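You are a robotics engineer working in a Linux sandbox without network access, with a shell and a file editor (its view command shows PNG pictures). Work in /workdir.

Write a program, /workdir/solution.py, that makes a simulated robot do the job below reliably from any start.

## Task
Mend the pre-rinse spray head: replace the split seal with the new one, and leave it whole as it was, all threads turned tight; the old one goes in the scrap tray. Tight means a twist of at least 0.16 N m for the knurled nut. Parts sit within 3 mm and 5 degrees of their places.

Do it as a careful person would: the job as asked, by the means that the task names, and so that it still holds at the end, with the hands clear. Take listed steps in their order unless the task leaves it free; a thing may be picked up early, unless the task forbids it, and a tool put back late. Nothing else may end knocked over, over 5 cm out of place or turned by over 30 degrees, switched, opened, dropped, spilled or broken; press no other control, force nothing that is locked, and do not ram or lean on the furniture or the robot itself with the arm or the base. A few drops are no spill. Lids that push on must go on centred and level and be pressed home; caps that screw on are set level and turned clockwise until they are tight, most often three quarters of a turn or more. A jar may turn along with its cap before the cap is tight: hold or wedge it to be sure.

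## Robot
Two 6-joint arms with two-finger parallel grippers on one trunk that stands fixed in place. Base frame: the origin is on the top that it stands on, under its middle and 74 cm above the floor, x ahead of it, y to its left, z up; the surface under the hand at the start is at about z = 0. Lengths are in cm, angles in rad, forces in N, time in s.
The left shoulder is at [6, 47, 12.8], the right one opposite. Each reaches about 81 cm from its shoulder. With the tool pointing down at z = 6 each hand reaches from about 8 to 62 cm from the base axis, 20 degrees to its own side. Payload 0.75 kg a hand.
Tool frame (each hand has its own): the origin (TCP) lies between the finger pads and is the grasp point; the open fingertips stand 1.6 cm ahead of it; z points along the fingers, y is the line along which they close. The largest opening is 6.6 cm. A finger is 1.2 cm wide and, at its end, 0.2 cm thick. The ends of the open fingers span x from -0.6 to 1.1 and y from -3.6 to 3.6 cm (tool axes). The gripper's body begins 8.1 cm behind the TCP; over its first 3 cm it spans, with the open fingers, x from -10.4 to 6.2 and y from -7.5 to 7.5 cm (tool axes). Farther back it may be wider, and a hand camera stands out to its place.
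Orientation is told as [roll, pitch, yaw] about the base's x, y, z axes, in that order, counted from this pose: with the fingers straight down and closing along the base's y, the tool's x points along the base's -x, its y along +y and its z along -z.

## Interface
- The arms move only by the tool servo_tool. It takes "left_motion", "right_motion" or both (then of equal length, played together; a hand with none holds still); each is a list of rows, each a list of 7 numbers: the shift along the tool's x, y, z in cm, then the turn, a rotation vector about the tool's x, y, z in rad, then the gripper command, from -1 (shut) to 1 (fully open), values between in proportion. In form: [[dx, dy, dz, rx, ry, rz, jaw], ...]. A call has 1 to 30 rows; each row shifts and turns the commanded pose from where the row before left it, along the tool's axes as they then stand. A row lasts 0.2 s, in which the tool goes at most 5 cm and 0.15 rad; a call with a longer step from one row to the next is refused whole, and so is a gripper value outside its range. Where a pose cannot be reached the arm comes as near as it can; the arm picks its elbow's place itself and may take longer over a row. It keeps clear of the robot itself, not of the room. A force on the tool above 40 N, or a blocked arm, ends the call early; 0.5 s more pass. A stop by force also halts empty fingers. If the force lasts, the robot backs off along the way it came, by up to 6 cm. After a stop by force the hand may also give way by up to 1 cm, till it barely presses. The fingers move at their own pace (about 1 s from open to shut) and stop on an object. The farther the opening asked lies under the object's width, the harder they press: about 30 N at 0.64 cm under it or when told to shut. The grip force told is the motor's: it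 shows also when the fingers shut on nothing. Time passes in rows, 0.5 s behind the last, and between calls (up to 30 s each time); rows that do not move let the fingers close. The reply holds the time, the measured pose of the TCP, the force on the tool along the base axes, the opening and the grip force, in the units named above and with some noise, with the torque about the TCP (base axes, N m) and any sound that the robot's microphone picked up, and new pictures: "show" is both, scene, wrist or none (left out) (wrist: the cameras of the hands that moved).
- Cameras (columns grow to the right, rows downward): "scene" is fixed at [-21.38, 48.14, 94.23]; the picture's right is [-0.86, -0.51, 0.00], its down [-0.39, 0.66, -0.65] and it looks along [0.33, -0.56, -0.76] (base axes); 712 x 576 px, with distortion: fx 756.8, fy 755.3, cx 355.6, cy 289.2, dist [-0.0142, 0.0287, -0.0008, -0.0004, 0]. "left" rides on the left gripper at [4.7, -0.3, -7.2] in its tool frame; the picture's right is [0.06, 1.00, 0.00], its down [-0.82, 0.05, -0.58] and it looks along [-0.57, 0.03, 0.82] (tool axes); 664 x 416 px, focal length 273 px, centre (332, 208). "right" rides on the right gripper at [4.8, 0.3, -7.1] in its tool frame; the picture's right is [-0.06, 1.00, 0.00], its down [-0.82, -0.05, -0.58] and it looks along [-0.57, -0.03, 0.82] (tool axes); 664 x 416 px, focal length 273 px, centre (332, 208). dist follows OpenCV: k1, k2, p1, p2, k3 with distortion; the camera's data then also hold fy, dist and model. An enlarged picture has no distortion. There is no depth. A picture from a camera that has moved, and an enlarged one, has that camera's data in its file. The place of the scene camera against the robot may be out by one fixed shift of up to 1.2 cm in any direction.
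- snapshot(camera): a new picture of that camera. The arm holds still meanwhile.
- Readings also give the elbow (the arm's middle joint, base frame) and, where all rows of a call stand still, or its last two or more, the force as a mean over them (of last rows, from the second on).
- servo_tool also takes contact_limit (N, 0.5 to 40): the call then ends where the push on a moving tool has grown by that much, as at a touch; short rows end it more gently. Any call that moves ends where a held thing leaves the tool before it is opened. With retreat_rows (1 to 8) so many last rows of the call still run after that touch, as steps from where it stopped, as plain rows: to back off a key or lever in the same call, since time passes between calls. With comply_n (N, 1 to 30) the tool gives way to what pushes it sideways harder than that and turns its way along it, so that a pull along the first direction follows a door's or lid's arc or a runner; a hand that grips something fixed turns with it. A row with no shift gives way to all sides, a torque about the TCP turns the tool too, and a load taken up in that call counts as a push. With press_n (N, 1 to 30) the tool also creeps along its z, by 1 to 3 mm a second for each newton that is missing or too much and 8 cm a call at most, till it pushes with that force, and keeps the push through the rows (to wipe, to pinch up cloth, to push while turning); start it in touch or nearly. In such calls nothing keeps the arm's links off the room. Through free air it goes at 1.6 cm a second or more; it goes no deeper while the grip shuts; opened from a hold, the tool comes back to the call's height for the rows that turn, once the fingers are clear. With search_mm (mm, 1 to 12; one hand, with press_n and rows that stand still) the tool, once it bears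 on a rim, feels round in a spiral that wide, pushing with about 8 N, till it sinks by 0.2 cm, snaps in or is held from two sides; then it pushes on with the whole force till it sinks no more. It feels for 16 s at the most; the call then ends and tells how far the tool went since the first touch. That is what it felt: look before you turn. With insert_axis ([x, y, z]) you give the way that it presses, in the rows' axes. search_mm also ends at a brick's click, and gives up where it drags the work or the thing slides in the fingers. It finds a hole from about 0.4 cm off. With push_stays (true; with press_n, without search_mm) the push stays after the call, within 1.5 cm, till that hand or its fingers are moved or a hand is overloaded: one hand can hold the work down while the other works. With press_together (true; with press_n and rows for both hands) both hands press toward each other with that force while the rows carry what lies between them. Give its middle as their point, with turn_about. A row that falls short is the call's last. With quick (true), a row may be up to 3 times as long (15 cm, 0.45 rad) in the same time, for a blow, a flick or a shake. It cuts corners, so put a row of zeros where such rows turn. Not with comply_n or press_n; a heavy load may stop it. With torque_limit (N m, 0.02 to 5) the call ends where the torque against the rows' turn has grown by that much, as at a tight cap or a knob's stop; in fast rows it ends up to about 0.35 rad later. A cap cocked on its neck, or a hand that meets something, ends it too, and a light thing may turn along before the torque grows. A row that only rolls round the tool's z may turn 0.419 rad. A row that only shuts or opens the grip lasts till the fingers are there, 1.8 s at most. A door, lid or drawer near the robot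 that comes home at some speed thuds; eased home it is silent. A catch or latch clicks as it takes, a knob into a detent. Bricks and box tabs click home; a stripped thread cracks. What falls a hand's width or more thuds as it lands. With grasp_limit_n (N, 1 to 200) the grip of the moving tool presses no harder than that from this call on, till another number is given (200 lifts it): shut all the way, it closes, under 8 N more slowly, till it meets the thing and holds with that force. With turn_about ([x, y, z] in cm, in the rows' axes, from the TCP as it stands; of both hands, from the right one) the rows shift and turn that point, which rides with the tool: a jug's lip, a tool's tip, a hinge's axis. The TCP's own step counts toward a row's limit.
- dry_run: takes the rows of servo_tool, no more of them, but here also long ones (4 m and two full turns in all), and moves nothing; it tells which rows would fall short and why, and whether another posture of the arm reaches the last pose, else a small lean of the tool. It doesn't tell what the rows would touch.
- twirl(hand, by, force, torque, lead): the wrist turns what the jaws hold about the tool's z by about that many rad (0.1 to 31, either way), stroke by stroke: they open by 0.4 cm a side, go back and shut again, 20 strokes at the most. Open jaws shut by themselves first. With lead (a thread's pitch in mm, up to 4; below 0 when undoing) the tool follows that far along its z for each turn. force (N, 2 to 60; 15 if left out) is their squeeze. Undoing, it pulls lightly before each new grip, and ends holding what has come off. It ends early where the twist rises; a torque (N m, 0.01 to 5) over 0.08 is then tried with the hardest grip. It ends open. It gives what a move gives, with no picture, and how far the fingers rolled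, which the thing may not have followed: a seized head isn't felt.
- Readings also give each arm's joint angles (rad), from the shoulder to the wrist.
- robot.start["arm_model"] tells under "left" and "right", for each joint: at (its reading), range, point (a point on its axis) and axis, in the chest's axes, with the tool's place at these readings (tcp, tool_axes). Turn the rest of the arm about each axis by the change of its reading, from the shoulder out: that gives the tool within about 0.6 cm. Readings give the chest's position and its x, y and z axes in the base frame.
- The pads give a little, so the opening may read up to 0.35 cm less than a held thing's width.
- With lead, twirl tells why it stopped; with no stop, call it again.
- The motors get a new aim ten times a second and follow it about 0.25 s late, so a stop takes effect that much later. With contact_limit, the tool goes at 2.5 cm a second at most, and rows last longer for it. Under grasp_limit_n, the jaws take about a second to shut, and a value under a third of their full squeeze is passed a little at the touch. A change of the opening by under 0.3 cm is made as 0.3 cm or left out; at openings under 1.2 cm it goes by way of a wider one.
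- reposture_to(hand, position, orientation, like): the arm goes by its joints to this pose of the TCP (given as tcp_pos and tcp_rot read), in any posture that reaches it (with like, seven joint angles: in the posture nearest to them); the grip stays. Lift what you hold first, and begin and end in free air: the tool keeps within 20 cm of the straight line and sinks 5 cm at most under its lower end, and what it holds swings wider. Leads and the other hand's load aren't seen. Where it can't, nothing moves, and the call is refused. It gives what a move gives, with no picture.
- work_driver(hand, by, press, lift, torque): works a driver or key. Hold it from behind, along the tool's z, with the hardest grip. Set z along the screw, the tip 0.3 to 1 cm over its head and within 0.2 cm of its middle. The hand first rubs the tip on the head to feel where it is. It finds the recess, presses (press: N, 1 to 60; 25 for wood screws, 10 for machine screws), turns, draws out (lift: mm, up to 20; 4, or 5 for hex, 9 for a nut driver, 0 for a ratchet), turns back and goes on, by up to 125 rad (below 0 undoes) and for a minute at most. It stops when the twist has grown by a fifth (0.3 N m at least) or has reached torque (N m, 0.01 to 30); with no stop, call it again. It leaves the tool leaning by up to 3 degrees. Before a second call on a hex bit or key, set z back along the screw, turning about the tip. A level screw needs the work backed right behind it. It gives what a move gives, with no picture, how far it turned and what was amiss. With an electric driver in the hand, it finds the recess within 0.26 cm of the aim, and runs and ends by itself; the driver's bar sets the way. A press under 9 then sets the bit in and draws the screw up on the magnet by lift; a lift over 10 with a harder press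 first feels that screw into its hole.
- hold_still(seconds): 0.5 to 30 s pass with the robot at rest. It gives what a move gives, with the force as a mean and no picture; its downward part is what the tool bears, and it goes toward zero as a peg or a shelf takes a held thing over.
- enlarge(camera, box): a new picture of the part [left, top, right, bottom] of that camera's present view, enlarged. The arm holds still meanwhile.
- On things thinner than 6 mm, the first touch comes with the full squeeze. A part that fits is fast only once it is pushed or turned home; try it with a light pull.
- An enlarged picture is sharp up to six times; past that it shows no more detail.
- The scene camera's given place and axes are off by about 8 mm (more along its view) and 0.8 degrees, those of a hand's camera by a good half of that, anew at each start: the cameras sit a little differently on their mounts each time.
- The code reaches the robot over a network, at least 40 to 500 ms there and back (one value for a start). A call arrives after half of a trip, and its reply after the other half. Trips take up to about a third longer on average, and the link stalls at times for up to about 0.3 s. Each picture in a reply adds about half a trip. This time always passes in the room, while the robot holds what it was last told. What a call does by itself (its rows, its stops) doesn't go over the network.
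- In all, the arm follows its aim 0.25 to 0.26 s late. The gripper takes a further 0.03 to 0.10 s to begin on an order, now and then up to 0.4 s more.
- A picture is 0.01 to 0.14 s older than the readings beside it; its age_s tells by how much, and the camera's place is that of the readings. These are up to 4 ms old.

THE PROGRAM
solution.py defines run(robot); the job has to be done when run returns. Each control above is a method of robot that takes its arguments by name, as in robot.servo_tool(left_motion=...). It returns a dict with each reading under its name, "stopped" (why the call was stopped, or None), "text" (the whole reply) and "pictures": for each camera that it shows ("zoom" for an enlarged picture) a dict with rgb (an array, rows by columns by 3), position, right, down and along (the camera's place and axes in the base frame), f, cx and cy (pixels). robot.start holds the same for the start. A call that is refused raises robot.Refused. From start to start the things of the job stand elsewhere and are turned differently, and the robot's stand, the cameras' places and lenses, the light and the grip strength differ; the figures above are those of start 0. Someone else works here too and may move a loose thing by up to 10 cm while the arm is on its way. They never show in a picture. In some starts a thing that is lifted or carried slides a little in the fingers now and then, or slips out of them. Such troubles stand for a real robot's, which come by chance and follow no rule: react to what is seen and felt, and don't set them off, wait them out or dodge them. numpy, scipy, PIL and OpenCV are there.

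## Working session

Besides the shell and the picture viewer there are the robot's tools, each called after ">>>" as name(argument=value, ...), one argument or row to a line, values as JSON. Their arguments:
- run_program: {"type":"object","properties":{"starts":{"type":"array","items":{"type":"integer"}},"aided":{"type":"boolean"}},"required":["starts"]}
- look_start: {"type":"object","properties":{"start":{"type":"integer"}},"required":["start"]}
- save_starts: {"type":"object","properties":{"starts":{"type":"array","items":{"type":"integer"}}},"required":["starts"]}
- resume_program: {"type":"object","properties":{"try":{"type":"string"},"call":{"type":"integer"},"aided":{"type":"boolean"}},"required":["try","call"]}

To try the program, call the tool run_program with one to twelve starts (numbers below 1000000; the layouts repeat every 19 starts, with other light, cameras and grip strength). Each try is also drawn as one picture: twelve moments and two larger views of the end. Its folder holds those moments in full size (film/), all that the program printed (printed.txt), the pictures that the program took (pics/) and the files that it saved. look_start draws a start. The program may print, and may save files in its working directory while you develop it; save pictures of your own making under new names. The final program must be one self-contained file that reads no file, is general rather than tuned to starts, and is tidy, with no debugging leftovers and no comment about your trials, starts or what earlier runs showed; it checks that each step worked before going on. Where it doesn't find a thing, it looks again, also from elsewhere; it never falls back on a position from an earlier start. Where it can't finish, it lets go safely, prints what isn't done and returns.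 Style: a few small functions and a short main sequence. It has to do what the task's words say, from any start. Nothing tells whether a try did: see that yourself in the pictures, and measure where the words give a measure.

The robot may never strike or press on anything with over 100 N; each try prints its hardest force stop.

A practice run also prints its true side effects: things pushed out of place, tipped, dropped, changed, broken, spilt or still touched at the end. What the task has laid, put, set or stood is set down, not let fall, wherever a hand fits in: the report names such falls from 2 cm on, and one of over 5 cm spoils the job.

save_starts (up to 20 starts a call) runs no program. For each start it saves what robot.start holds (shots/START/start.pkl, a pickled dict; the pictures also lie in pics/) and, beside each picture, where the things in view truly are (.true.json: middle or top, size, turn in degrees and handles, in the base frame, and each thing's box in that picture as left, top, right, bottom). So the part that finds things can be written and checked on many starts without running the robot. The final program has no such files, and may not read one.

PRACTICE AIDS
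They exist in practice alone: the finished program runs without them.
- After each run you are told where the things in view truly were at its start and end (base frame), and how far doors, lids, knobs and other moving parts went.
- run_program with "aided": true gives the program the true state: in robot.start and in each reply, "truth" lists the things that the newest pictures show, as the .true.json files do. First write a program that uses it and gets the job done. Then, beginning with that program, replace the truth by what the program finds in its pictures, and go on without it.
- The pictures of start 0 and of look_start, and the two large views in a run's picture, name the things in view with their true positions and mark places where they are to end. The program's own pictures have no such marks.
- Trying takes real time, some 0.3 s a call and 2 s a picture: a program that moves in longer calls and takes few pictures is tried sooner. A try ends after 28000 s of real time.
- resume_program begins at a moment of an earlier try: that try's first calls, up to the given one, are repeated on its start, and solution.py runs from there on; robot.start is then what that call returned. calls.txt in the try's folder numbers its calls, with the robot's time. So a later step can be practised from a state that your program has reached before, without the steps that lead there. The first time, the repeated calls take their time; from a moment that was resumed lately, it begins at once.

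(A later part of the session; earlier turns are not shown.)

```bash
cd /workdir && ls && cp -r src src_041 && wc -l src/*.py && cat dev/mk && cat src/a_geometry.py src/c_arm.py
```

```text
dev
pics
runs
shots
solution.py
src
src_036
start0
  323 src/a_geometry.py
  152 src/b_pictures.py
  221 src/c_arm.py
  421 src/d_bench.py
  116 src/z_debug.py
 1233 total
#!/bin/bash
cd /workdir; cat src/a_geometry.py src/b_pictures.py src/c_arm.py src/d_bench.py > solution.py
[ "$1" = final ] || cat src/z_debug.py >> solution.py
[ -n "$1" ] && [ "$1" != final ] && cat "$1" >> solution.py
python3 -c "import ast;ast.parse(open('/workdir/solution.py').read())"; wc -l solution.py
"""Mend the pre-rinse spray head: strip it, swap the seal and build it up again.

Lengths are in cm and angles in rad. Poses are 4 x 4 matrices in the base frame.
"""
import re
from contextlib import suppress

import cv2
import numpy as np
from numpy.linalg import inv, norm
from scipy.ndimage import map_coordinates
from scipy.spatial.transform import Rotation

UP = np.array([0.0, 0.0, 1.0])
DOWN = np.diag([-1.0, 1.0, -1.0])
TIP = 1.6                # fingertips ahead of the TCP
PAD = 0.3                # middle of a fingertip along the tool's x
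FOREHAND = 20.2          # wrist to TCP
LIMB = 30.3              # upper arm and forearm
REACH = 58.8             # shoulder to wrist, with some bend left in the elbow
TRAVEL = 16.0            # TCP height at which a held part clears the spray head
SLACK = np.array([0.0017, 0.013, 0.003, 0, 0, 0])    # half the dead band of each joint
PLAY = np.array([0.05, 0.02, 0.02, 0.05, 0.05, 0.05, 1, 1, 0.3])    # how far each joint and the base may be misread
MIDDLE = np.array([22.0, 0.0, 0.0])                  # of the bench within reach
WIDE = (30, 24, 16, 10, 6, 4, 3, 3)                  # pixels searched in the rounds of a fit from a rough guess
CELL = 0.1                                           # grid of the first guesses
BLUR = 0.15                                          # pixels by which all edges may seem to lie out or in
STUD_TOP = 10.2
LEAN = 0.68              # of the hand at the most, to right a part that has tumbled
ASKEW = 0.17             # tilt in the fingers beyond which a part is laid down and taken anew
STROKE = 2.6             # turn of the wrist in one stroke
TWIST = 0.24             # N m on the nut, over and above the wrist's own friction


class Retry(Exception):
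    """A step went amiss and can be begun afresh."""


class GiveUp(Exception):
    """The job can't be finished."""


# ---------------------------------------------------------------- geometry
def frame(position=(0, 0, 0), axes=np.eye(3)):
    pose = np.eye(4)
    pose[:3, :3], pose[:3, 3] = axes, position
    return pose


def turn(vector):
    return Rotation.from_rotvec(vector).as_matrix()


def level(place, z, yaw=0.0):
    return frame((place[0], place[1], z), turn(UP * yaw))


def heading(pose):
    return np.arctan2(-pose[0, 1], pose[1, 1])


def apply(pose, points):
    return np.asarray(points) @ pose[:3, :3].T + pose[:3, 3]


def tilt_of(pose):
    return np.arccos(np.clip(pose[2, 2], -1, 1))


def slant(held):
    """The lean that the hand needs to have a part upright, from the part's pose in the tool frame."""
    return np.arctan2(held[0, 2], -held[2, 2])


def gap(start, end):
    """The shift and the turn, in base axes, that lead from one pose to another."""
    return np.r_[end[:3, 3] - start[:3, 3], Rotation.from_matrix(end[:3, :3] @ start[:3, :3].T).as_rotvec()]


def shifted(pose, step):
    step = np.r_[step, 0, 0, 0]
    return frame(pose[:3, 3] + step[:3], turn(step[3:6]) @ pose[:3, :3])


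def apart(one, other):
    return norm(one[:2, 3] - other[:2, 3])


def square(middle, half, cell):
    steps = np.arange(-half, half + cell / 2, cell)
    return np.stack(np.meshgrid(steps, steps, 0), axis=-1)[:, :, 0] + middle


def hover(place, z=TRAVEL, yaw=0.0, lean=0.0):
    return level(place, z, yaw) @ frame(axes=DOWN @ turn([0, lean, 0]))


def backed(tool, height):
    """The tool drawn back along its own axis to this height."""
    return tool @ frame((0, 0, (height - tool[2, 3]) / tool[2, 2]))


# ---------------------------------------------------------------- shapes
# An edge is a row of nine numbers: a point, the tangent there and the way out of the thing.
def line(start, end, outward, count):
    start, end = np.array(start, float), np.array(end, float)
    return np.hstack([np.linspace(start, end, count), np.tile(end - start, (count, 1)), np.tile(outward, (count, 1))])


def circle(radius, z, count=48):
    angle = np.arange(count) * 2 * np.pi / count
    radial = np.c_[np.cos(angle), np.sin(angle), 0 * angle]
    return np.hstack([radial * radius + UP * z, np.cross(UP, radial), radial])


def hole(radius, z, count):
    return circle(radius, z, count) * np.repeat([1, 1, -1], 3)


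def barrel(eye, radius, low, high, count=48, sides=0):
    """The silhouette of a cylinder round the z axis."""
    rim = circle(radius, 0, count)
    facing = rim[:, 6:] @ eye > radius
    rim[:, 2] = np.where(facing == (eye[2] > (low + high) / 2), low, high)
    edges, distance = [rim], norm(eye[:2])
    for sign in (-1, 1) if sides and distance > radius else ():
        angle = np.arctan2(eye[1], eye[0]) + sign * np.arccos(radius / distance)
        radial = np.array([np.cos(angle), np.sin(angle), 0])
        edges.append(line(radial * radius + UP * low, radial * radius + UP * high, radial, sides + 2)[1:-1])
    return np.vstack(edges)


def slab(eye, half_x, half_y, low, high, corner):
    """The silhouette of a flat box, short of its corners."""
    edges = []
    for normal in np.array([(1, 0, 0), (-1, 0, 0), (0, 1, 0), (0, -1, 0)]):
        half, length = (half_x, half_y - corner) if normal[0] else (half_y, half_x - corner)
        middle = normal * half + UP * (low if eye @ normal > half else high)
        along = np.cross(UP, normal) * length
        edges.append(line(middle - along, middle + along, normal, int(4 * length)))
    return np.vstack(edges)


def beside(eye, edges, radius, low, high):
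    """The edges whose line of sight misses a cylinder round the z axis."""
    rays = edges[:, :3] + np.linspace(-0.3, 1, 130)[:, None, None] * (eye - edges[:, :3])
    return edges[~((norm(rays[..., :2], axis=2) < radius) & (rays[..., 2] > low) & (rays[..., 2] < high)).any(axis=0)]


def placed(pose, edges):
    return (edges.reshape(-1, 3, 3) @ pose[:3, :3].T).reshape(-1, 9) + np.r_[pose[:3, 3], np.zeros(6)]


def finger_outline(width):
    near, far = np.array([0.792, width / 2, TIP]), np.array([-0.173, width / 2, TIP])
    inner, outer = np.array([-0.353, 0.1, -1]), np.array([0.208, 0.417, -1])
    back = near + [0, 0.2, 0]
    one = np.vstack([line(far + [0.15, 0, 0], near - [0.15, 0, 0], (0, -1, 0), 8),
                     line(far + 0.2 * inner, far + 3 * inner, (-1, -1, 0), 14),
                     line(back + 0.2 * outer, back + 2.2 * outer, (1, 0, 0), 12)])
    return [("dark", np.vstack([one, one * np.tile([1, -1, 1], 3)]))]


def patch(back, x_from, x_to, y_from, y_to, cell=1.2):
    """Points of the tool frame on a cross-section this far behind the fingertips."""
    xs, ys = (np.linspace(a, b, 2 + int((b - a) / cell)) for a, b in ((x_from, x_to), (y_from, y_to)))
    return np.array([(x, y, TIP - back) for x in xs for y in ys])


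def finger_points(width):
    cuts = ((0, -0.2, 0.8, 0.2), (1, -0.55, 1, 0.65), (2, -0.9, 1.25, 1.05), (3, -1.25, 1.45, 1.5),
            (4, -1.7, 1.7, 1.9), (5, -2.2, 2.1, 2.3), (6, -3, 2.6, 2.7), (7, -3.7, 3.2, 2.8))
    return np.vstack([patch(back, a, b, width / 2 + back / 10, width / 2 + thick) for back, a, b, thick in cuts])


def hand_points(width):
    half = np.vstack([finger_points(width), patch(8.5, -3.7, 3.7, 0, 7.6), patch(8.3, 4, 6.2, 0, 1.6),
                      patch(10, -10.4, -3.7, 0, 2.5), patch(15, -5, 5, 0, 5, 2.5), patch(21, -5, 5, 0, 5, 2.5)])
    return np.vstack([half, half * [1, -1, 1]])


def crowding(points, blocks, margin):
    """How far sets of points come within a margin of blocks (pose, half length, half width, rounding, height)."""
    total = 0.0
    for pose, half_x, half_y, rounding, height in blocks:
        local = apply(inv(pose), points)
        past = np.abs(local[..., :2]) - (half_x, half_y)
        aside = norm(np.maximum(past, 0), axis=-1) + np.minimum(past.max(axis=-1), 0) - rounding
        least = np.maximum(aside, local[..., 2] - height).min(axis=-1)
        total = total + np.maximum(margin - least, 0) ** 2 / margin + 5 * (least < 0)
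    return total


# ---------------------------------------------------------------- things
class Part:
    """A round part, with its origin in the middle of its underside."""
    stances = [np.eye(4)]    # the turns of it that look different when it stands upright
    tumbles = ()             # tilts and headings at which it can also come to rest
    soft = False
    plain = 0.6              # share of its outline that has to show
    play = 0.0               # how far above its seat it may stand on the stud
    waist = 0.5              # share of its height at which the fingers bear

    def __init__(self, name, colour, radius, bore, height, seat, entry, grip):
        self.name, self.colour, self.radius, self.bore, self.height = name, colour, radius, bore, height
        self.seat, self.entry = seat, entry    # height of the underside when fitted, and where the fit begins
        self.grip = grip                       # height of the fingertips on it
        self.opening = min(2 * radius + 1.6, 6.6)
        self.least = 0.7 * radius if self.soft else 2 * radius - 0.5    # narrowest opening that can hold it
        self.pose, self.squash, self.moved, self.misses = None, 1.0, False, []
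        self.rests = self.stances + [self.resting(level((0, 0), 0, yaw) @ frame(axes=turn([0, tilt, 0])), np.zeros(3))
                                     for tilt, yaw in self.tumbles]

    def hull(self):
        return np.vstack([circle(self.radius, z, 16)[:, :3] for z in (0, self.height)]) * (1, self.squash, 1)

    def resting(self, pose, place):
        """The pose, shifted so that the part lies on a place."""
        hull = apply(pose, self.hull())
        return shifted(pose, place - np.r_[hull[:, :2].mean(axis=0), hull[:, 2].min()])

    def middle(self):
        return apply(self.pose, UP * self.waist * self.height)

    def foot(self):
        return np.r_[self.middle()[:2], apply(self.pose, self.hull())[:, 2].min()]

    def top(self):
        return apply(self.pose, self.hull())[:, 2].max()

    def grasp(self, yaw, lean=0.0):
        """The tool's pose that has the fingertips on both sides of the part."""
        z = max(self.middle()[2] + self.grip - self.waist * self.height, self.foot()[2] + 0.33)
        return hover(self.middle(), z, yaw, lean) @ frame((0.6 * np.sin(lean) - PAD, 0, -TIP))

    def mouth(self, eye):
        """The near rim of the bore, at the end that faces the eye."""
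        rim = hole(self.bore, self.height * (eye[2] > self.height / 2), 16 + 8 * int(2 * self.bore))
        return rim[(rim[:, 6:] @ eye <= 0) & (abs(eye[2]) > 0.5 * norm(eye))]

    def blocks(self):
        return [(level(self.middle(), 0), 0, 0, self.radius, self.top())]


class Seal(Part):
    """A rubber ring; it is flattened along its y while the fingers hold it."""
    soft = True
    flank = 0.2              # its foot doesn't stand out from its shadow

    def outline(self, eye):
        edges = np.vstack([barrel(eye, self.radius, self.flank, self.height, sides=int(2 * self.height) - 1), self.mouth(eye)])
        return [(self.colour, edges * np.tile([1, self.squash, 1], 3))]


class Bumper(Seal):
    flank = 0.0
    tumbles = [(np.pi / 2, yaw) for yaw in np.arange(8) * np.pi / 8]


class Nut(Part):
    """A knurled drum on a narrower collar. Seen end on, the drum's flank only mirrors what is near."""
    tumbles = [(np.pi, 0)] + [(tilt, yaw) for tilt in (1.15, np.pi / 2) for yaw in np.arange(16) * np.pi / 8]
    play, waist, collar = 0.7, 0.72, 0.9

    def outline(self, eye):
        low, high, sides = self.collar, self.height, 5
        if abs(eye[2]) > 1.2 * norm(eye[:2]):
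            low, high, sides = (high, high, 0) if eye[2] > 0 else (low, low, 0)
        drum = beside(eye, barrel(eye, self.radius, low, high, 48, sides), self.collar, 0, self.collar)
        collar = beside(eye, barrel(eye, self.collar, 0, self.collar, 32, sides), self.radius, self.collar - 0.1, self.height)
        upturned = [("any", circle(self.collar, 0))] * bool(-eye[2] > norm(eye[:2]))
        return [(self.colour, np.vstack([drum, collar, self.mouth(eye)]))] + upturned


class Face(Part):
    """The chrome disc mirrors whatever is near. It is known by its spray holes, from afar by its bore and rim."""
    stances = [level((0, 0), 0, yaw) for yaw in np.arange(12) * np.pi / 36]

    def outline(self, eye):
        if norm(eye) > 18:
            return [(self.colour, circle(self.bore - 0.05, self.height, 16)), ("any", circle(self.radius, self.height, 32))]
        holes = np.vstack([circle(1.70, self.height, 18), circle(1.35, self.height, 12)]) * np.repeat([1, 0, 0], 3)
        return [(self.colour, (holes[:, None] + circle(0.1, 0, 4)).reshape(-1, 9))]


class Tray:
    name, colour, height, floor, plain = "scrap tray", "orange", 2.5, 0.4, 0.6
    stances = rests = [level((0, 0), 0, yaw) for yaw in np.arange(-8, 8) * np.pi / 16]
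    pose, misses = None, []

    def outline(self, eye):
        return [(self.colour, slab(eye, 6.5, 5.0, 1.2, self.height, 1.2))]

    def foot(self):
        return self.pose[:3, 3]

    def blocks(self):
        ends = [(self.pose @ frame((x, 0, 0)), 0, 4.7, 0.3, self.height) for x in (-6.2, 6.2)]
        sides = [(self.pose @ frame((0, y, 0)), 6.2, 0, 0.3, self.height) for y in (-4.7, 4.7)]
        return [(self.pose, 6.5, 5.0, 0, self.floor)] + ends + sides


class Head:
    """The spray head in its vice: origin on the bench under the stud, handle along x."""
    name, colour, height = "spray head", "dark", 0.638
    handle = frame((0, 0, 2.638), turn([0, np.pi / 2, 0]))
    stances = [np.eye(4)]
    pose = None

    def outline(self, eye):
        plate = slab(eye, 4.5, 7.0, 0, self.height, 0.4)
        plate = plate[(plate[:, 0] < 0) | (np.abs(plate[:, 1]) > 2.2)]
        bolts = [hole(0.53, 1.07, 12) + np.r_[x, y, np.zeros(7)] for x in (-3.2, 3.2) for y in (-5.8, 5.8)]
        grip = placed(self.handle, barrel(apply(inv(self.handle), eye), 1.385, 5.21, 14.84, 16, 16))
        return [(colour, beside(eye, edges, 3.1, 5.5, 9.6))
                for colour, edges in (("dark", np.vstack([plate, *bolts])), ("blue", grip[np.abs(grip[:, 7]) > 0.5]))]

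    def blocks(self):
        """The plate, the jaws, the body, the stud, the handle, its lever, and the leaflet that stands beyond it."""
        along, beyond = (self.pose @ frame((x, 0, 0)) for x in (8.5, 37))
        return [(self.pose, 4.5, 7, 0, 0.8), (self.pose, 2.2, 3.1, 0, 5), (self.pose, 0, 0, 2.9, 9.4),
                (self.pose, 0, 0, 0.5, STUD_TOP), (along, 6.5, 0, 1.4, 4), (along, 6.5, 0, 0.6, 7.2), (beyond, 0, 20, 15, 27)]

# ---------------------------------------------------------------- arms
class Arm:
    """One arm. Its true pose follows from the reading and from joint offsets that are measured in pictures."""

    def __init__(self, robot, side, sounds):
        self.robot, self.side, self.sounds = robot, side, sounds
        self.model = robot.start["arm_model"][side]
        self.shoulder = np.add(robot.start["chest position"], self.model["point"][1])
        self.rest = hover(self.shoulder + (22, 0, 0), 28)
        self.offsets, self.slack = np.zeros(9), np.zeros(6)
        self.jaw, self.load, self.held = 1.0, None, None
        self.note(robot.start)
        self.aim = self.read
        self.mount = inv(self.read) @ Picture(robot.start["pictures"][side]).pose

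    @property
    def pose(self):
        return shifted(self.read, self.slope @ self.offsets)

    def note(self, reply):
        self.reply, self.width = reply, reply[self.side + "_grip_width"]
        axes = Rotation.from_euler("xyz", reply[self.side + "_tcp_rot"]).as_matrix() @ DOWN
        self.read = frame(reply[self.side + "_tcp_pos"], axes)
        self.slope = np.c_[self.jacobian(), np.eye(6, 3)]
        self.sounds += re.findall("snap|pop", str(reply.get("heard")))

    def stretch(self, pose):
        return norm(apply(pose, (0, 0, -FOREHAND)) - self.shoulder)

    def toward(self, pose):
        """The pose, drawn in toward the shoulder as far as it is out of reach."""
        inward = (self.shoulder - pose[:3, 3]) * (1, 1, 0)
        while self.stretch(pose) > REACH:
            pose = shifted(pose, inward / 200)
        return pose

    def reaches(self, pose, spare=0.0):
        """Whether the elbow and the three joints of the wrist all stay well within their ranges."""
        x, y, z = apply(pose, (0, 0, -FOREHAND)) - self.shoulder
        stretch = norm([x, y, z])
        if stretch > REACH - spare or np.hypot(x, y) < 16:
            return False
        pitch = np.pi / 2 - np.arctan2(z, np.hypot(x, y)) + np.arccos(stretch / (2 * LIMB))
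        wrist = turn([0, -pitch, 0]) @ turn(-UP * np.arctan2(y, x)) @ pose[:3, :3]
        return 0.3 < np.arccos(wrist[2, 2]) < 2.05 and wrist[0, 2] > 0 and abs(np.arctan2(wrist[2, 1], -wrist[2, 0])) < 2.8

    def jacobian(self):
        link, joints = np.eye(4), []
        for axis, point, rest, angle in zip(self.model["axis"], self.model["point"], self.model["at"],
                                            self.reply[self.side + "_joint angles"]):
            if any(axis):
                joints.append((link[:3, :3] @ axis, apply(link, point)))
                link = link @ frame(point, turn(np.multiply(axis, angle - rest))) @ frame(np.negative(point))
        tcp = apply(link, self.model["tcp"])
        return np.array([np.r_[np.cross(axis, tcp - point), axis] for axis, point in joints]).T

    def servo(self, rows, **options):
        """Play rows, and keep track of what the fingers hold."""
        self.note(self.robot.servo_tool(**{self.side + "_motion": np.array(rows, float).tolist()}, **options))
        stopped = self.reply["stopped"]
        if stopped:
            self.aim = self.read
        if stopped and self.load:
            self.note(self.robot.hold_still(seconds=1))
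        if self.load:
            self.load.pose = self.pose @ self.held
            if self.width < self.load.least:
                lost, self.load = self.load, None
                raise Retry(f"the {lost.name} slipped out of the fingers")
        if stopped and not options.keys() & {"torque_limit", "press_n"} and "left the tool" not in stopped:
            raise Retry(stopped)

    def send(self, step=(0, 0, 0, 0, 0, 0), pace=3.0, **options):
        """Shift and turn the commanded pose by a step given in base axes."""
        step, before, rows = np.array(step, float), self.read, []
        count = int(np.ceil(max(norm(step[:3]) / pace, norm(step[3:]) / 0.12, 1e-6)))
        for row in range(count):
            axes = self.aim[:3, :3].T
            rows.append([*(axes @ step[:3] / count), *(axes @ step[3:] / count), self.jaw])
            self.aim = shifted(self.aim, step / count)
            if len(rows) == 30 or row == count - 1:
                self.servo(rows, **options)
                rows = []
        asked, moved = np.linalg.solve(self.slope[:, :6], np.c_[step, gap(before, self.read)]).T
        self.slack = np.clip(self.slack + asked - moved, -SLACK, SLACK)
        self.slack = np.where((np.abs(moved) > 0.003) & (asked * moved > 0), np.sign(moved) * SLACK, self.slack)

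    def move(self, target, wrist=True, **options):
        """One move toward a true pose, with the dead band of each joint taken up."""
        jacobian, wanted = self.slope[:, :6], gap(self.pose, target)
        joints = np.linalg.solve(jacobian, wanted)
        if not wrist:
            joints = np.r_[np.linalg.solve(jacobian[:3, :3], wanted[:3]), 0, 0, 0]
        effect = np.abs(joints) * norm(jacobian[:3], axis=0)
        take_up = (np.sign(joints) * SLACK - self.slack) * np.clip(effect / [0.03, 0.1, 0.03, 1, 1, 1] - 1, 0, 1)
        self.send((wanted if wrist else jacobian @ joints) + jacobian @ take_up, **options)

    def settle(self, target, within=0.06, height=0.2, lean=0.02, tries=10):
        """Trim the pose till it is on the target; the sticky wrist joints are left out of the last trims."""
        for _ in range(tries):
            miss = np.abs(gap(self.pose, target))
            if norm(miss[:2]) < within and miss[2] < height and miss[3:].max() < lean:
                return
            self.move(target, wrist=miss[3:].max() > lean or miss[:3].max() > 0.8)

    def rise(self, height=TRAVEL):
        if self.pose[2, 3] < height - 0.7:
            self.move(shifted(self.pose, UP * (height - self.pose[2, 3])), pace=2)

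    def travel(self, target):
        """Go up, across and down to a pose."""
        miss = gap(self.pose, target)
        if norm(miss[:2]) > 1.5 or norm(miss[3:]) > 0.2:
            self.rise()
            if norm(miss[3:]) > 2:    # the shorter way round may lead past the wrist's stop
                self.move(hover(self.pose[:3, 3], self.pose[2, 3]))
            self.move(shifted(target, UP * max(TRAVEL - target[2, 3], 0)))
        self.settle(target, 0.4, 0.5, 0.04, 3)

    def park(self):
        if not self.load:
            self.open_to(6.6)
        self.rise(20)
        self.travel(self.rest)

    def creep(self, target, beyond=0.0, step=0.25):
        """Step down or up to the target, or that far beyond it, unless something holds the hand; tells if it did."""
        if apart(self.pose, target) > 1:
            raise Retry("the hand can't get to its place")
        way, lag, moving = np.sign(target[2, 3] - self.pose[2, 3]), 0.0, False
        while (left := way * (target[2, 3] - self.pose[2, 3]) + beyond) > 0.08:
            asked, before = min(step, max(left, 0.15)), self.pose[2, 3]
            self.move(shifted(target, UP * (before + way * asked - target[2, 3])), wrist=False)
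            moved = way * (self.pose[2, 3] - before)
            moving |= moved > 0.1
            lag = 0.0 if moved > 0.5 * asked else lag + asked - moved
            if lag > (2.4 * step if moving and self.load else 1.7) or -way * self.reply[self.side + "_force"][2] > 22:
                self.send([0, 0, -way * max(lag, 0.6), 0, 0, 0])
                return True
        return False

    def press(self, force, **options):
        self.servo([[0, 0, 0, 0, 0, 0, self.jaw]] * 8, press_n=force, **options)
        self.aim = self.read

    def roll(self, angle, pace=0.3, **options):
        """Turn the tool about its own axis, clockwise from above if positive; tells how far it got."""
        count, before = int(np.ceil(abs(angle) / pace)), self.read
        self.aim = self.aim @ frame(axes=turn(UP * angle))
        self.servo([[0, 0, 0, 0, 0, angle / count, self.jaw]] * count, **options)
        return gap(before, self.read)[3:] @ before[:3, 2]

    def twist(self):
        return -self.read[:3, 2] @ self.reply[self.side + "_wrist_torque"]

    def open_to(self, width):
        self.load = None
        jaw = float(np.clip(width / 3.3 - 1, -1, 1))
        if jaw != self.jaw:
            self.jaw = jaw
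            self.servo([[0, 0, 0, 0, 0, 0, jaw]] * 2)

    def shut_on(self, part, least):
        self.open_to(0)
        if not least < (width := self.width) < 2 * part.radius + 0.3:
            self.open_to(part.opening)
            raise Retry(f"the fingers shut to {width:.1f} cm, not on the {part.name}")

    def look(self, fingers=False):
        """A picture of the hand's camera at its true pose, by default without the fingers and what they hold."""
        self.send(show="wrist")
        picture = Picture(self.reply["pictures"][self.side])
        picture.pose = self.pose @ self.mount
        for side in () if fingers else (-1, 1):
            finger = finger_points(self.width) * (1, side, 1)
            picture.blank(apply(self.pose, finger[finger[:, 2] > -5]))
        if self.load:
            self.measure_load(picture)
        return picture

    def calibrate(self):
        """Find how the camera sits on the hand from the fingers in its picture."""
        picture = self.look(fingers=True)
        picture.pose = self.mount
        tool, match = picture.fit(lambda eye: finger_outline(self.width), np.eye(4), (0.5, 0.5, 0.004, 0.008), WIDE)
        if match > 0.7:
            self.mount = inv(tool) @ self.mount
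        return match > 0.7

    def correct(self, change):
        """Take it that the tool truly stands at change @ pose, and share the difference out among the joints."""
        miss = gap(self.read, change @ self.pose) - self.slope @ self.offsets
        self.offsets = self.offsets + PLAY * (np.linalg.pinv(self.slope * PLAY) @ miss)

    def take(self, part, fitted):
        """Shut the fingers, which square the part up between them. Rubber keeps its shape while it is fitted."""
        self.shut_on(part, 2 * part.radius - 0.5 if fitted else part.least)
        middle = apply(inv(self.pose), part.middle()) * (1, 0, 1)
        axes = turn([0, -slant(inv(self.pose) @ part.pose), 0]) @ DOWN
        self.held = frame(middle, axes) @ frame(-UP * part.waist * part.height)
        self.load, part.moved, part.misses = part, True, []

    def laying_at(self, place, yaw):
        """The tool's pose that has the held part lie on a place, as upright as the hand's lean allows."""
        tool = hover(place, 0, yaw, np.clip(slant(self.held), -LEAN, LEAN))
        return self.load.resting(tool @ self.held, place) @ inv(self.held)

    def carrying_to(self, place):
        """The tool's pose that has the held part at a level place, with the hand facing the same way."""
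        return place @ level((0, 0), 0, heading(frame(axes=DOWN) @ self.held)) @ inv(self.held)

    def measure_load(self, picture):
        """See how the part sits in the fingers, and leave it out of the picture."""
        self.load.squash = min(self.width / (2 * self.load.radius) + 0.015, 1) if self.load.soft else 1
        seen = picture.find(self.load, self.pose @ self.held, 0.8, 0.3, 0.08) if abs(slant(self.held)) < LEAN else None
        if seen is not None:
            self.held = inv(self.pose) @ seen
        picture.blank(apply(self.pose @ self.held, self.load.hull()), 4)
        self.load.squash = 1
```

```bash
cd /workdir && cat src/b_pictures.py
```

```text
# ---------------------------------------------------------------- pictures
def outward(points, along, out):
    """Unit normals of a flat outline, given a step along it and a step out of it from each point."""
    normal = (along - points)[:, ::-1] * [1, -1]
    return normal * np.sign(((out - points) * normal).sum(axis=1, keepdims=True)) / (norm(normal, axis=1, keepdims=True) + 1e-12)


class Picture:
    def __init__(self, data):
        self.rgb = cv2.GaussianBlur(data["rgb"].astype(np.float32), (0, 0), 0.7)
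        red, green, blue = cv2.split(self.rgb)
        warmth = np.log((red + 8) ** 2 / (green + 8) / (blue + 8))
        self.maps = {"dark": -np.log(self.rgb.max(axis=2) + 8), "blue": (blue - red) / 110,
                     "brass": (green - blue) / 100, "red": (red - green) / 160, "orange": (red - blue) / 250,
                     "umber": -np.abs(warmth - np.median(warmth) - 0.45)}
        self.maps["any"] = self.maps["dark"]    # for edges that may be darker on either side
        self.focal = np.array([data["f"], data.get("fy", data["f"])])
        self.centre = np.array([data["cx"], data["cy"]]) - 0.5
        axes = Rotation.from_matrix(np.c_[data["right"], data["down"], data["along"]]).as_matrix()
        self.pose = frame(data["position"], axes)
        self.free = np.zeros(red.shape, np.uint8)
        self.free[4:-4, 4:-4] = 1

    def project(self, points):
        local = apply(inv(self.pose), points)
        return local[..., :2] / np.maximum(local[..., 2:], 0.1) * self.focal + self.centre

    @staticmethod
    def read(layer, pixels, order=1):
        return map_coordinates(layer, [pixels[..., 1], pixels[..., 0]], order=order, mode="nearest")

    def blank(self, points, margin=3):
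        """Leave the hull of these points out of all later searches."""
        hull = cv2.convexHull(np.clip(self.project(points), -5000, 5000).astype(np.int32))
        cv2.fillConvexPoly(self.free, hull, 0)
        cv2.polylines(self.free, [hull], True, 0, 2 * margin)

    def bare(self, points, around):
        """Which points show plain bench, judged by the bench around a place."""
        usual, seen = (np.log(np.stack([self.read(layer, pixels) for layer in cv2.split(self.rgb)], axis=-1) + 8)
                       for pixels in (self.project(square(around, 20, 1)), self.project(points)))
        inside = self.read(self.free, self.project(square(around, 20, 1)), 0) > 0
        change = seen - np.median(usual[inside], axis=0)
        return (np.ptp(change, axis=-1) < 0.2) & (np.abs(change.mean(axis=-1)) < 0.4)

    def trace(self, pose, edges):
        """Pixels and outward unit normals of a shape's edges."""
        pixels, along, out = (self.project(apply(pose, edges[:, :3] + step))
                              for step in (0, 0.002 * edges[:, 3:6], 0.01 * edges[:, 6:]))
        return pixels, outward(pixels, along, out)

    def find_edges(self, colour, pixels, normal, reach):
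        """How far along each normal the colour ends, and whether it plainly does."""
        steps = np.arange(-reach - 1, reach + 1.1, 0.5)
        scan = pixels[:, None] + steps[:, None] * normal[:, None]
        across = normal[:, None, ::-1] * [1, -1]
        profile = np.mean([self.read(self.maps[colour], scan + side * across) for side in (-1.5, 0, 1.5)], axis=0)
        drop, steps = profile[:, :-4] - profile[:, 4:], steps[2:-2]
        drop = np.abs(drop) if colour == "any" else drop * (colour in ("dark", "umber") or profile[:, :-4] > 0)
        drop *= self.read(self.free, scan[:, 2:-2], 0)
        best = np.argmax(drop * np.exp(-0.5 * (steps / reach) ** 2), axis=1).clip(1, len(steps) - 2)
        before, peak, after = (drop[np.arange(len(best)), best + k] for k in (-1, 0, 1))
        fine = np.clip(0.25 * (before - after) / np.minimum(before - 2 * peak + after, -1e-6), -0.5, 0.5)
        return steps[best] + fine, peak > 0.06

    def fit(self, outline, guess, spread, reaches=(10, 6, 4, 3, 3)):
        """Lay an outline on the picture; spread tells how far (xy, z, tilt, yaw) may be off the guess.

        Gives the pose and the share of the outline that was found there.
        """
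        pose, weight = guess, np.repeat([*spread, BLUR], [2, 1, 2, 1, 1]) ** -2.0
        for reach in reaches:
            sets = [(colour, edges, *self.trace(pose, edges))
                    for colour, edges in outline(apply(inv(pose), self.pose[:3, 3])) if len(edges)]
            edges, pixels, normal = (np.vstack([each[k] for each in sets]) for k in (1, 2, 3))
            offset, plain = map(np.concatenate, zip(*(self.find_edges(c, p, n, reach) for c, _, p, n in sets)))
            visible = self.read(self.free, pixels, 0) > 0
            slope = np.array([((self.project(apply(shifted(pose, step), edges[:, :3])) - pixels) * normal).sum(axis=1)
                              for step in 1e-4 * np.eye(6)]).T / 1e-4
            slope = np.c_[slope, np.ones(len(slope))]
            step, prior = np.zeros(7), np.r_[gap(pose, guess), 0]
            for scale in np.geomspace(reach, max(0.4, reach / 8), 6):
                trust = (plain & visible) / (1 + ((offset - slope @ step) / scale) ** 2) / max(0.7, scale) ** 2
                step = np.linalg.solve(slope.T @ (trust[:, None] * slope) + np.diag(weight),
                                       slope.T @ (trust * offset) + weight * prior)
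            pose = shifted(pose, step)
        found = plain & visible & (np.abs(offset - slope @ step) < 1.2)
        return pose, found.sum() / max(visible.sum(), 0.4 * len(found))

    def guesses(self, thing, around, half, stances=None, count=4):
        """The likeliest poses, with scores, of a thing that stands on the plane of a pose, within a square."""
        grid = square(UP * thing.height, half + 8, CELL)
        pixels = self.project(apply(around, grid))
        sharp, soft = (cv2.GaussianBlur(self.read(self.maps[thing.colour], pixels), (0, 0), size) for size in (1, 4))
        rise_y, rise_x = np.gradient(sharp - soft)    # without the soft edges of shadows
        weight = self.read(self.free, pixels, 0) / (np.hypot(rise_x, rise_y) + 0.03)
        found = []
        for stance in stances or thing.stances:
            stencil = self.stencil(thing, around, stance)
            score = -sum(cv2.filter2D(rise * weight, -1, stencil[..., k].copy(), borderType=cv2.BORDER_CONSTANT)
                         for k, rise in enumerate((rise_x, rise_y)))
            score[np.abs(grid[..., :2]).max(axis=2) > half] = 0
            for _ in range(count):
                best = np.unravel_index(score.argmax(), score.shape)
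                found.append((score[best], around @ level(grid[best], 0) @ stance))
                cv2.circle(score, (int(best[1]), int(best[0])), int(min(1.5, half / 2) / CELL), 0, -1)
        return sorted((each for each in found if each[0] > 0), key=lambda each: -each[0])

    def stencil(self, thing, around, stance):
        """The thing's outline as it falls on the plane of its top: a kernel of outward directions."""
        eye = apply(inv(around), self.pose[:3, 3])
        edges = placed(stance, thing.outline(apply(inv(stance), eye))[0][1])
        flat, along, out = ((point - eye) * (eye[2] - thing.height) / (eye[2] - point[:, 2:]) + eye
                            for point in (edges[:, :3], edges[:, :3] + 0.002 * edges[:, 3:6], edges[:, :3] + 0.01 * edges[:, 6:]))
        cells = np.round(flat[:, :2] / CELL).astype(int)
        size = np.abs(cells).max()
        kernel = np.zeros((2 * size + 1, 2 * size + 1, 2))
        np.add.at(kernel, (cells[:, 1] + size, cells[:, 0] + size), outward(flat[:, :2], along[:, :2], out[:, :2]))
        return kernel / len(edges)

    def choose(self, thing, guesses, spread):
        """Fit the best few guesses of each kind and place; gives the pose that shows most plainly, or None.

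        For each guess, spread tells how far its height and tilt may be off.
        """
        tried, fits = [], []
        for score, guess in guesses:
            if len(tried) < 14 and sum(apart(guess, other) < 2.5 and abs(guess[2, 2] - other[2, 2]) < 0.3 for other in tried) < 3:
                tried.append(guess)
                pose, match = self.fit(thing.outline, guess, (0.5, *spread(guess), 0.2), (5, 4, 3, 2, 2))
                size = sum(len(edges) for _, edges in thing.outline(apply(inv(pose), self.pose[:3, 3])))
                fits += [(score * size * match ** 4 / np.exp(2 * (pose - guess)[2, 3] ** 2), pose)] * bool(match > thing.plain)
        return max(fits, key=lambda each: each[0], default=(0, None))[1]

    def find(self, thing, around, half, rise, tilt):
        """The pose of a thing that stands near a pose, or None."""
        return self.choose(thing, self.guesses(thing, around, half), lambda guess: (rise, tilt))

    def find_head(self, head, ring, middle, half):
        """The pose of the whole spray head, known by its bumper ring with the blue handle beside it, or None."""
        best, pose = 0.08, None
        for score, guess in self.guesses(ring, level(middle, ring.seat), half, count=6):
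            for yaw in np.arange(-np.pi, np.pi, 0.05):
                trial = level(guess[:3, 3], 0, yaw)
                blue = np.clip([self.read(self.maps["blue"], self.project(apply(trial, [(x, y, 3) for x in range(7, 15)])))
                                for y in (-1, -0.5, 0.5, 1, -3, 3)], 0, 1)
                merit = score * (blue[:4].mean() - blue[4:].mean())
                if merit > best:
                    best, pose = merit, trial
        return None if pose is None else level(pose[:3, 3], 0, heading(self.fit(head.outline, pose, (1, 0.1, 0.005, 0.06))[0]))
```

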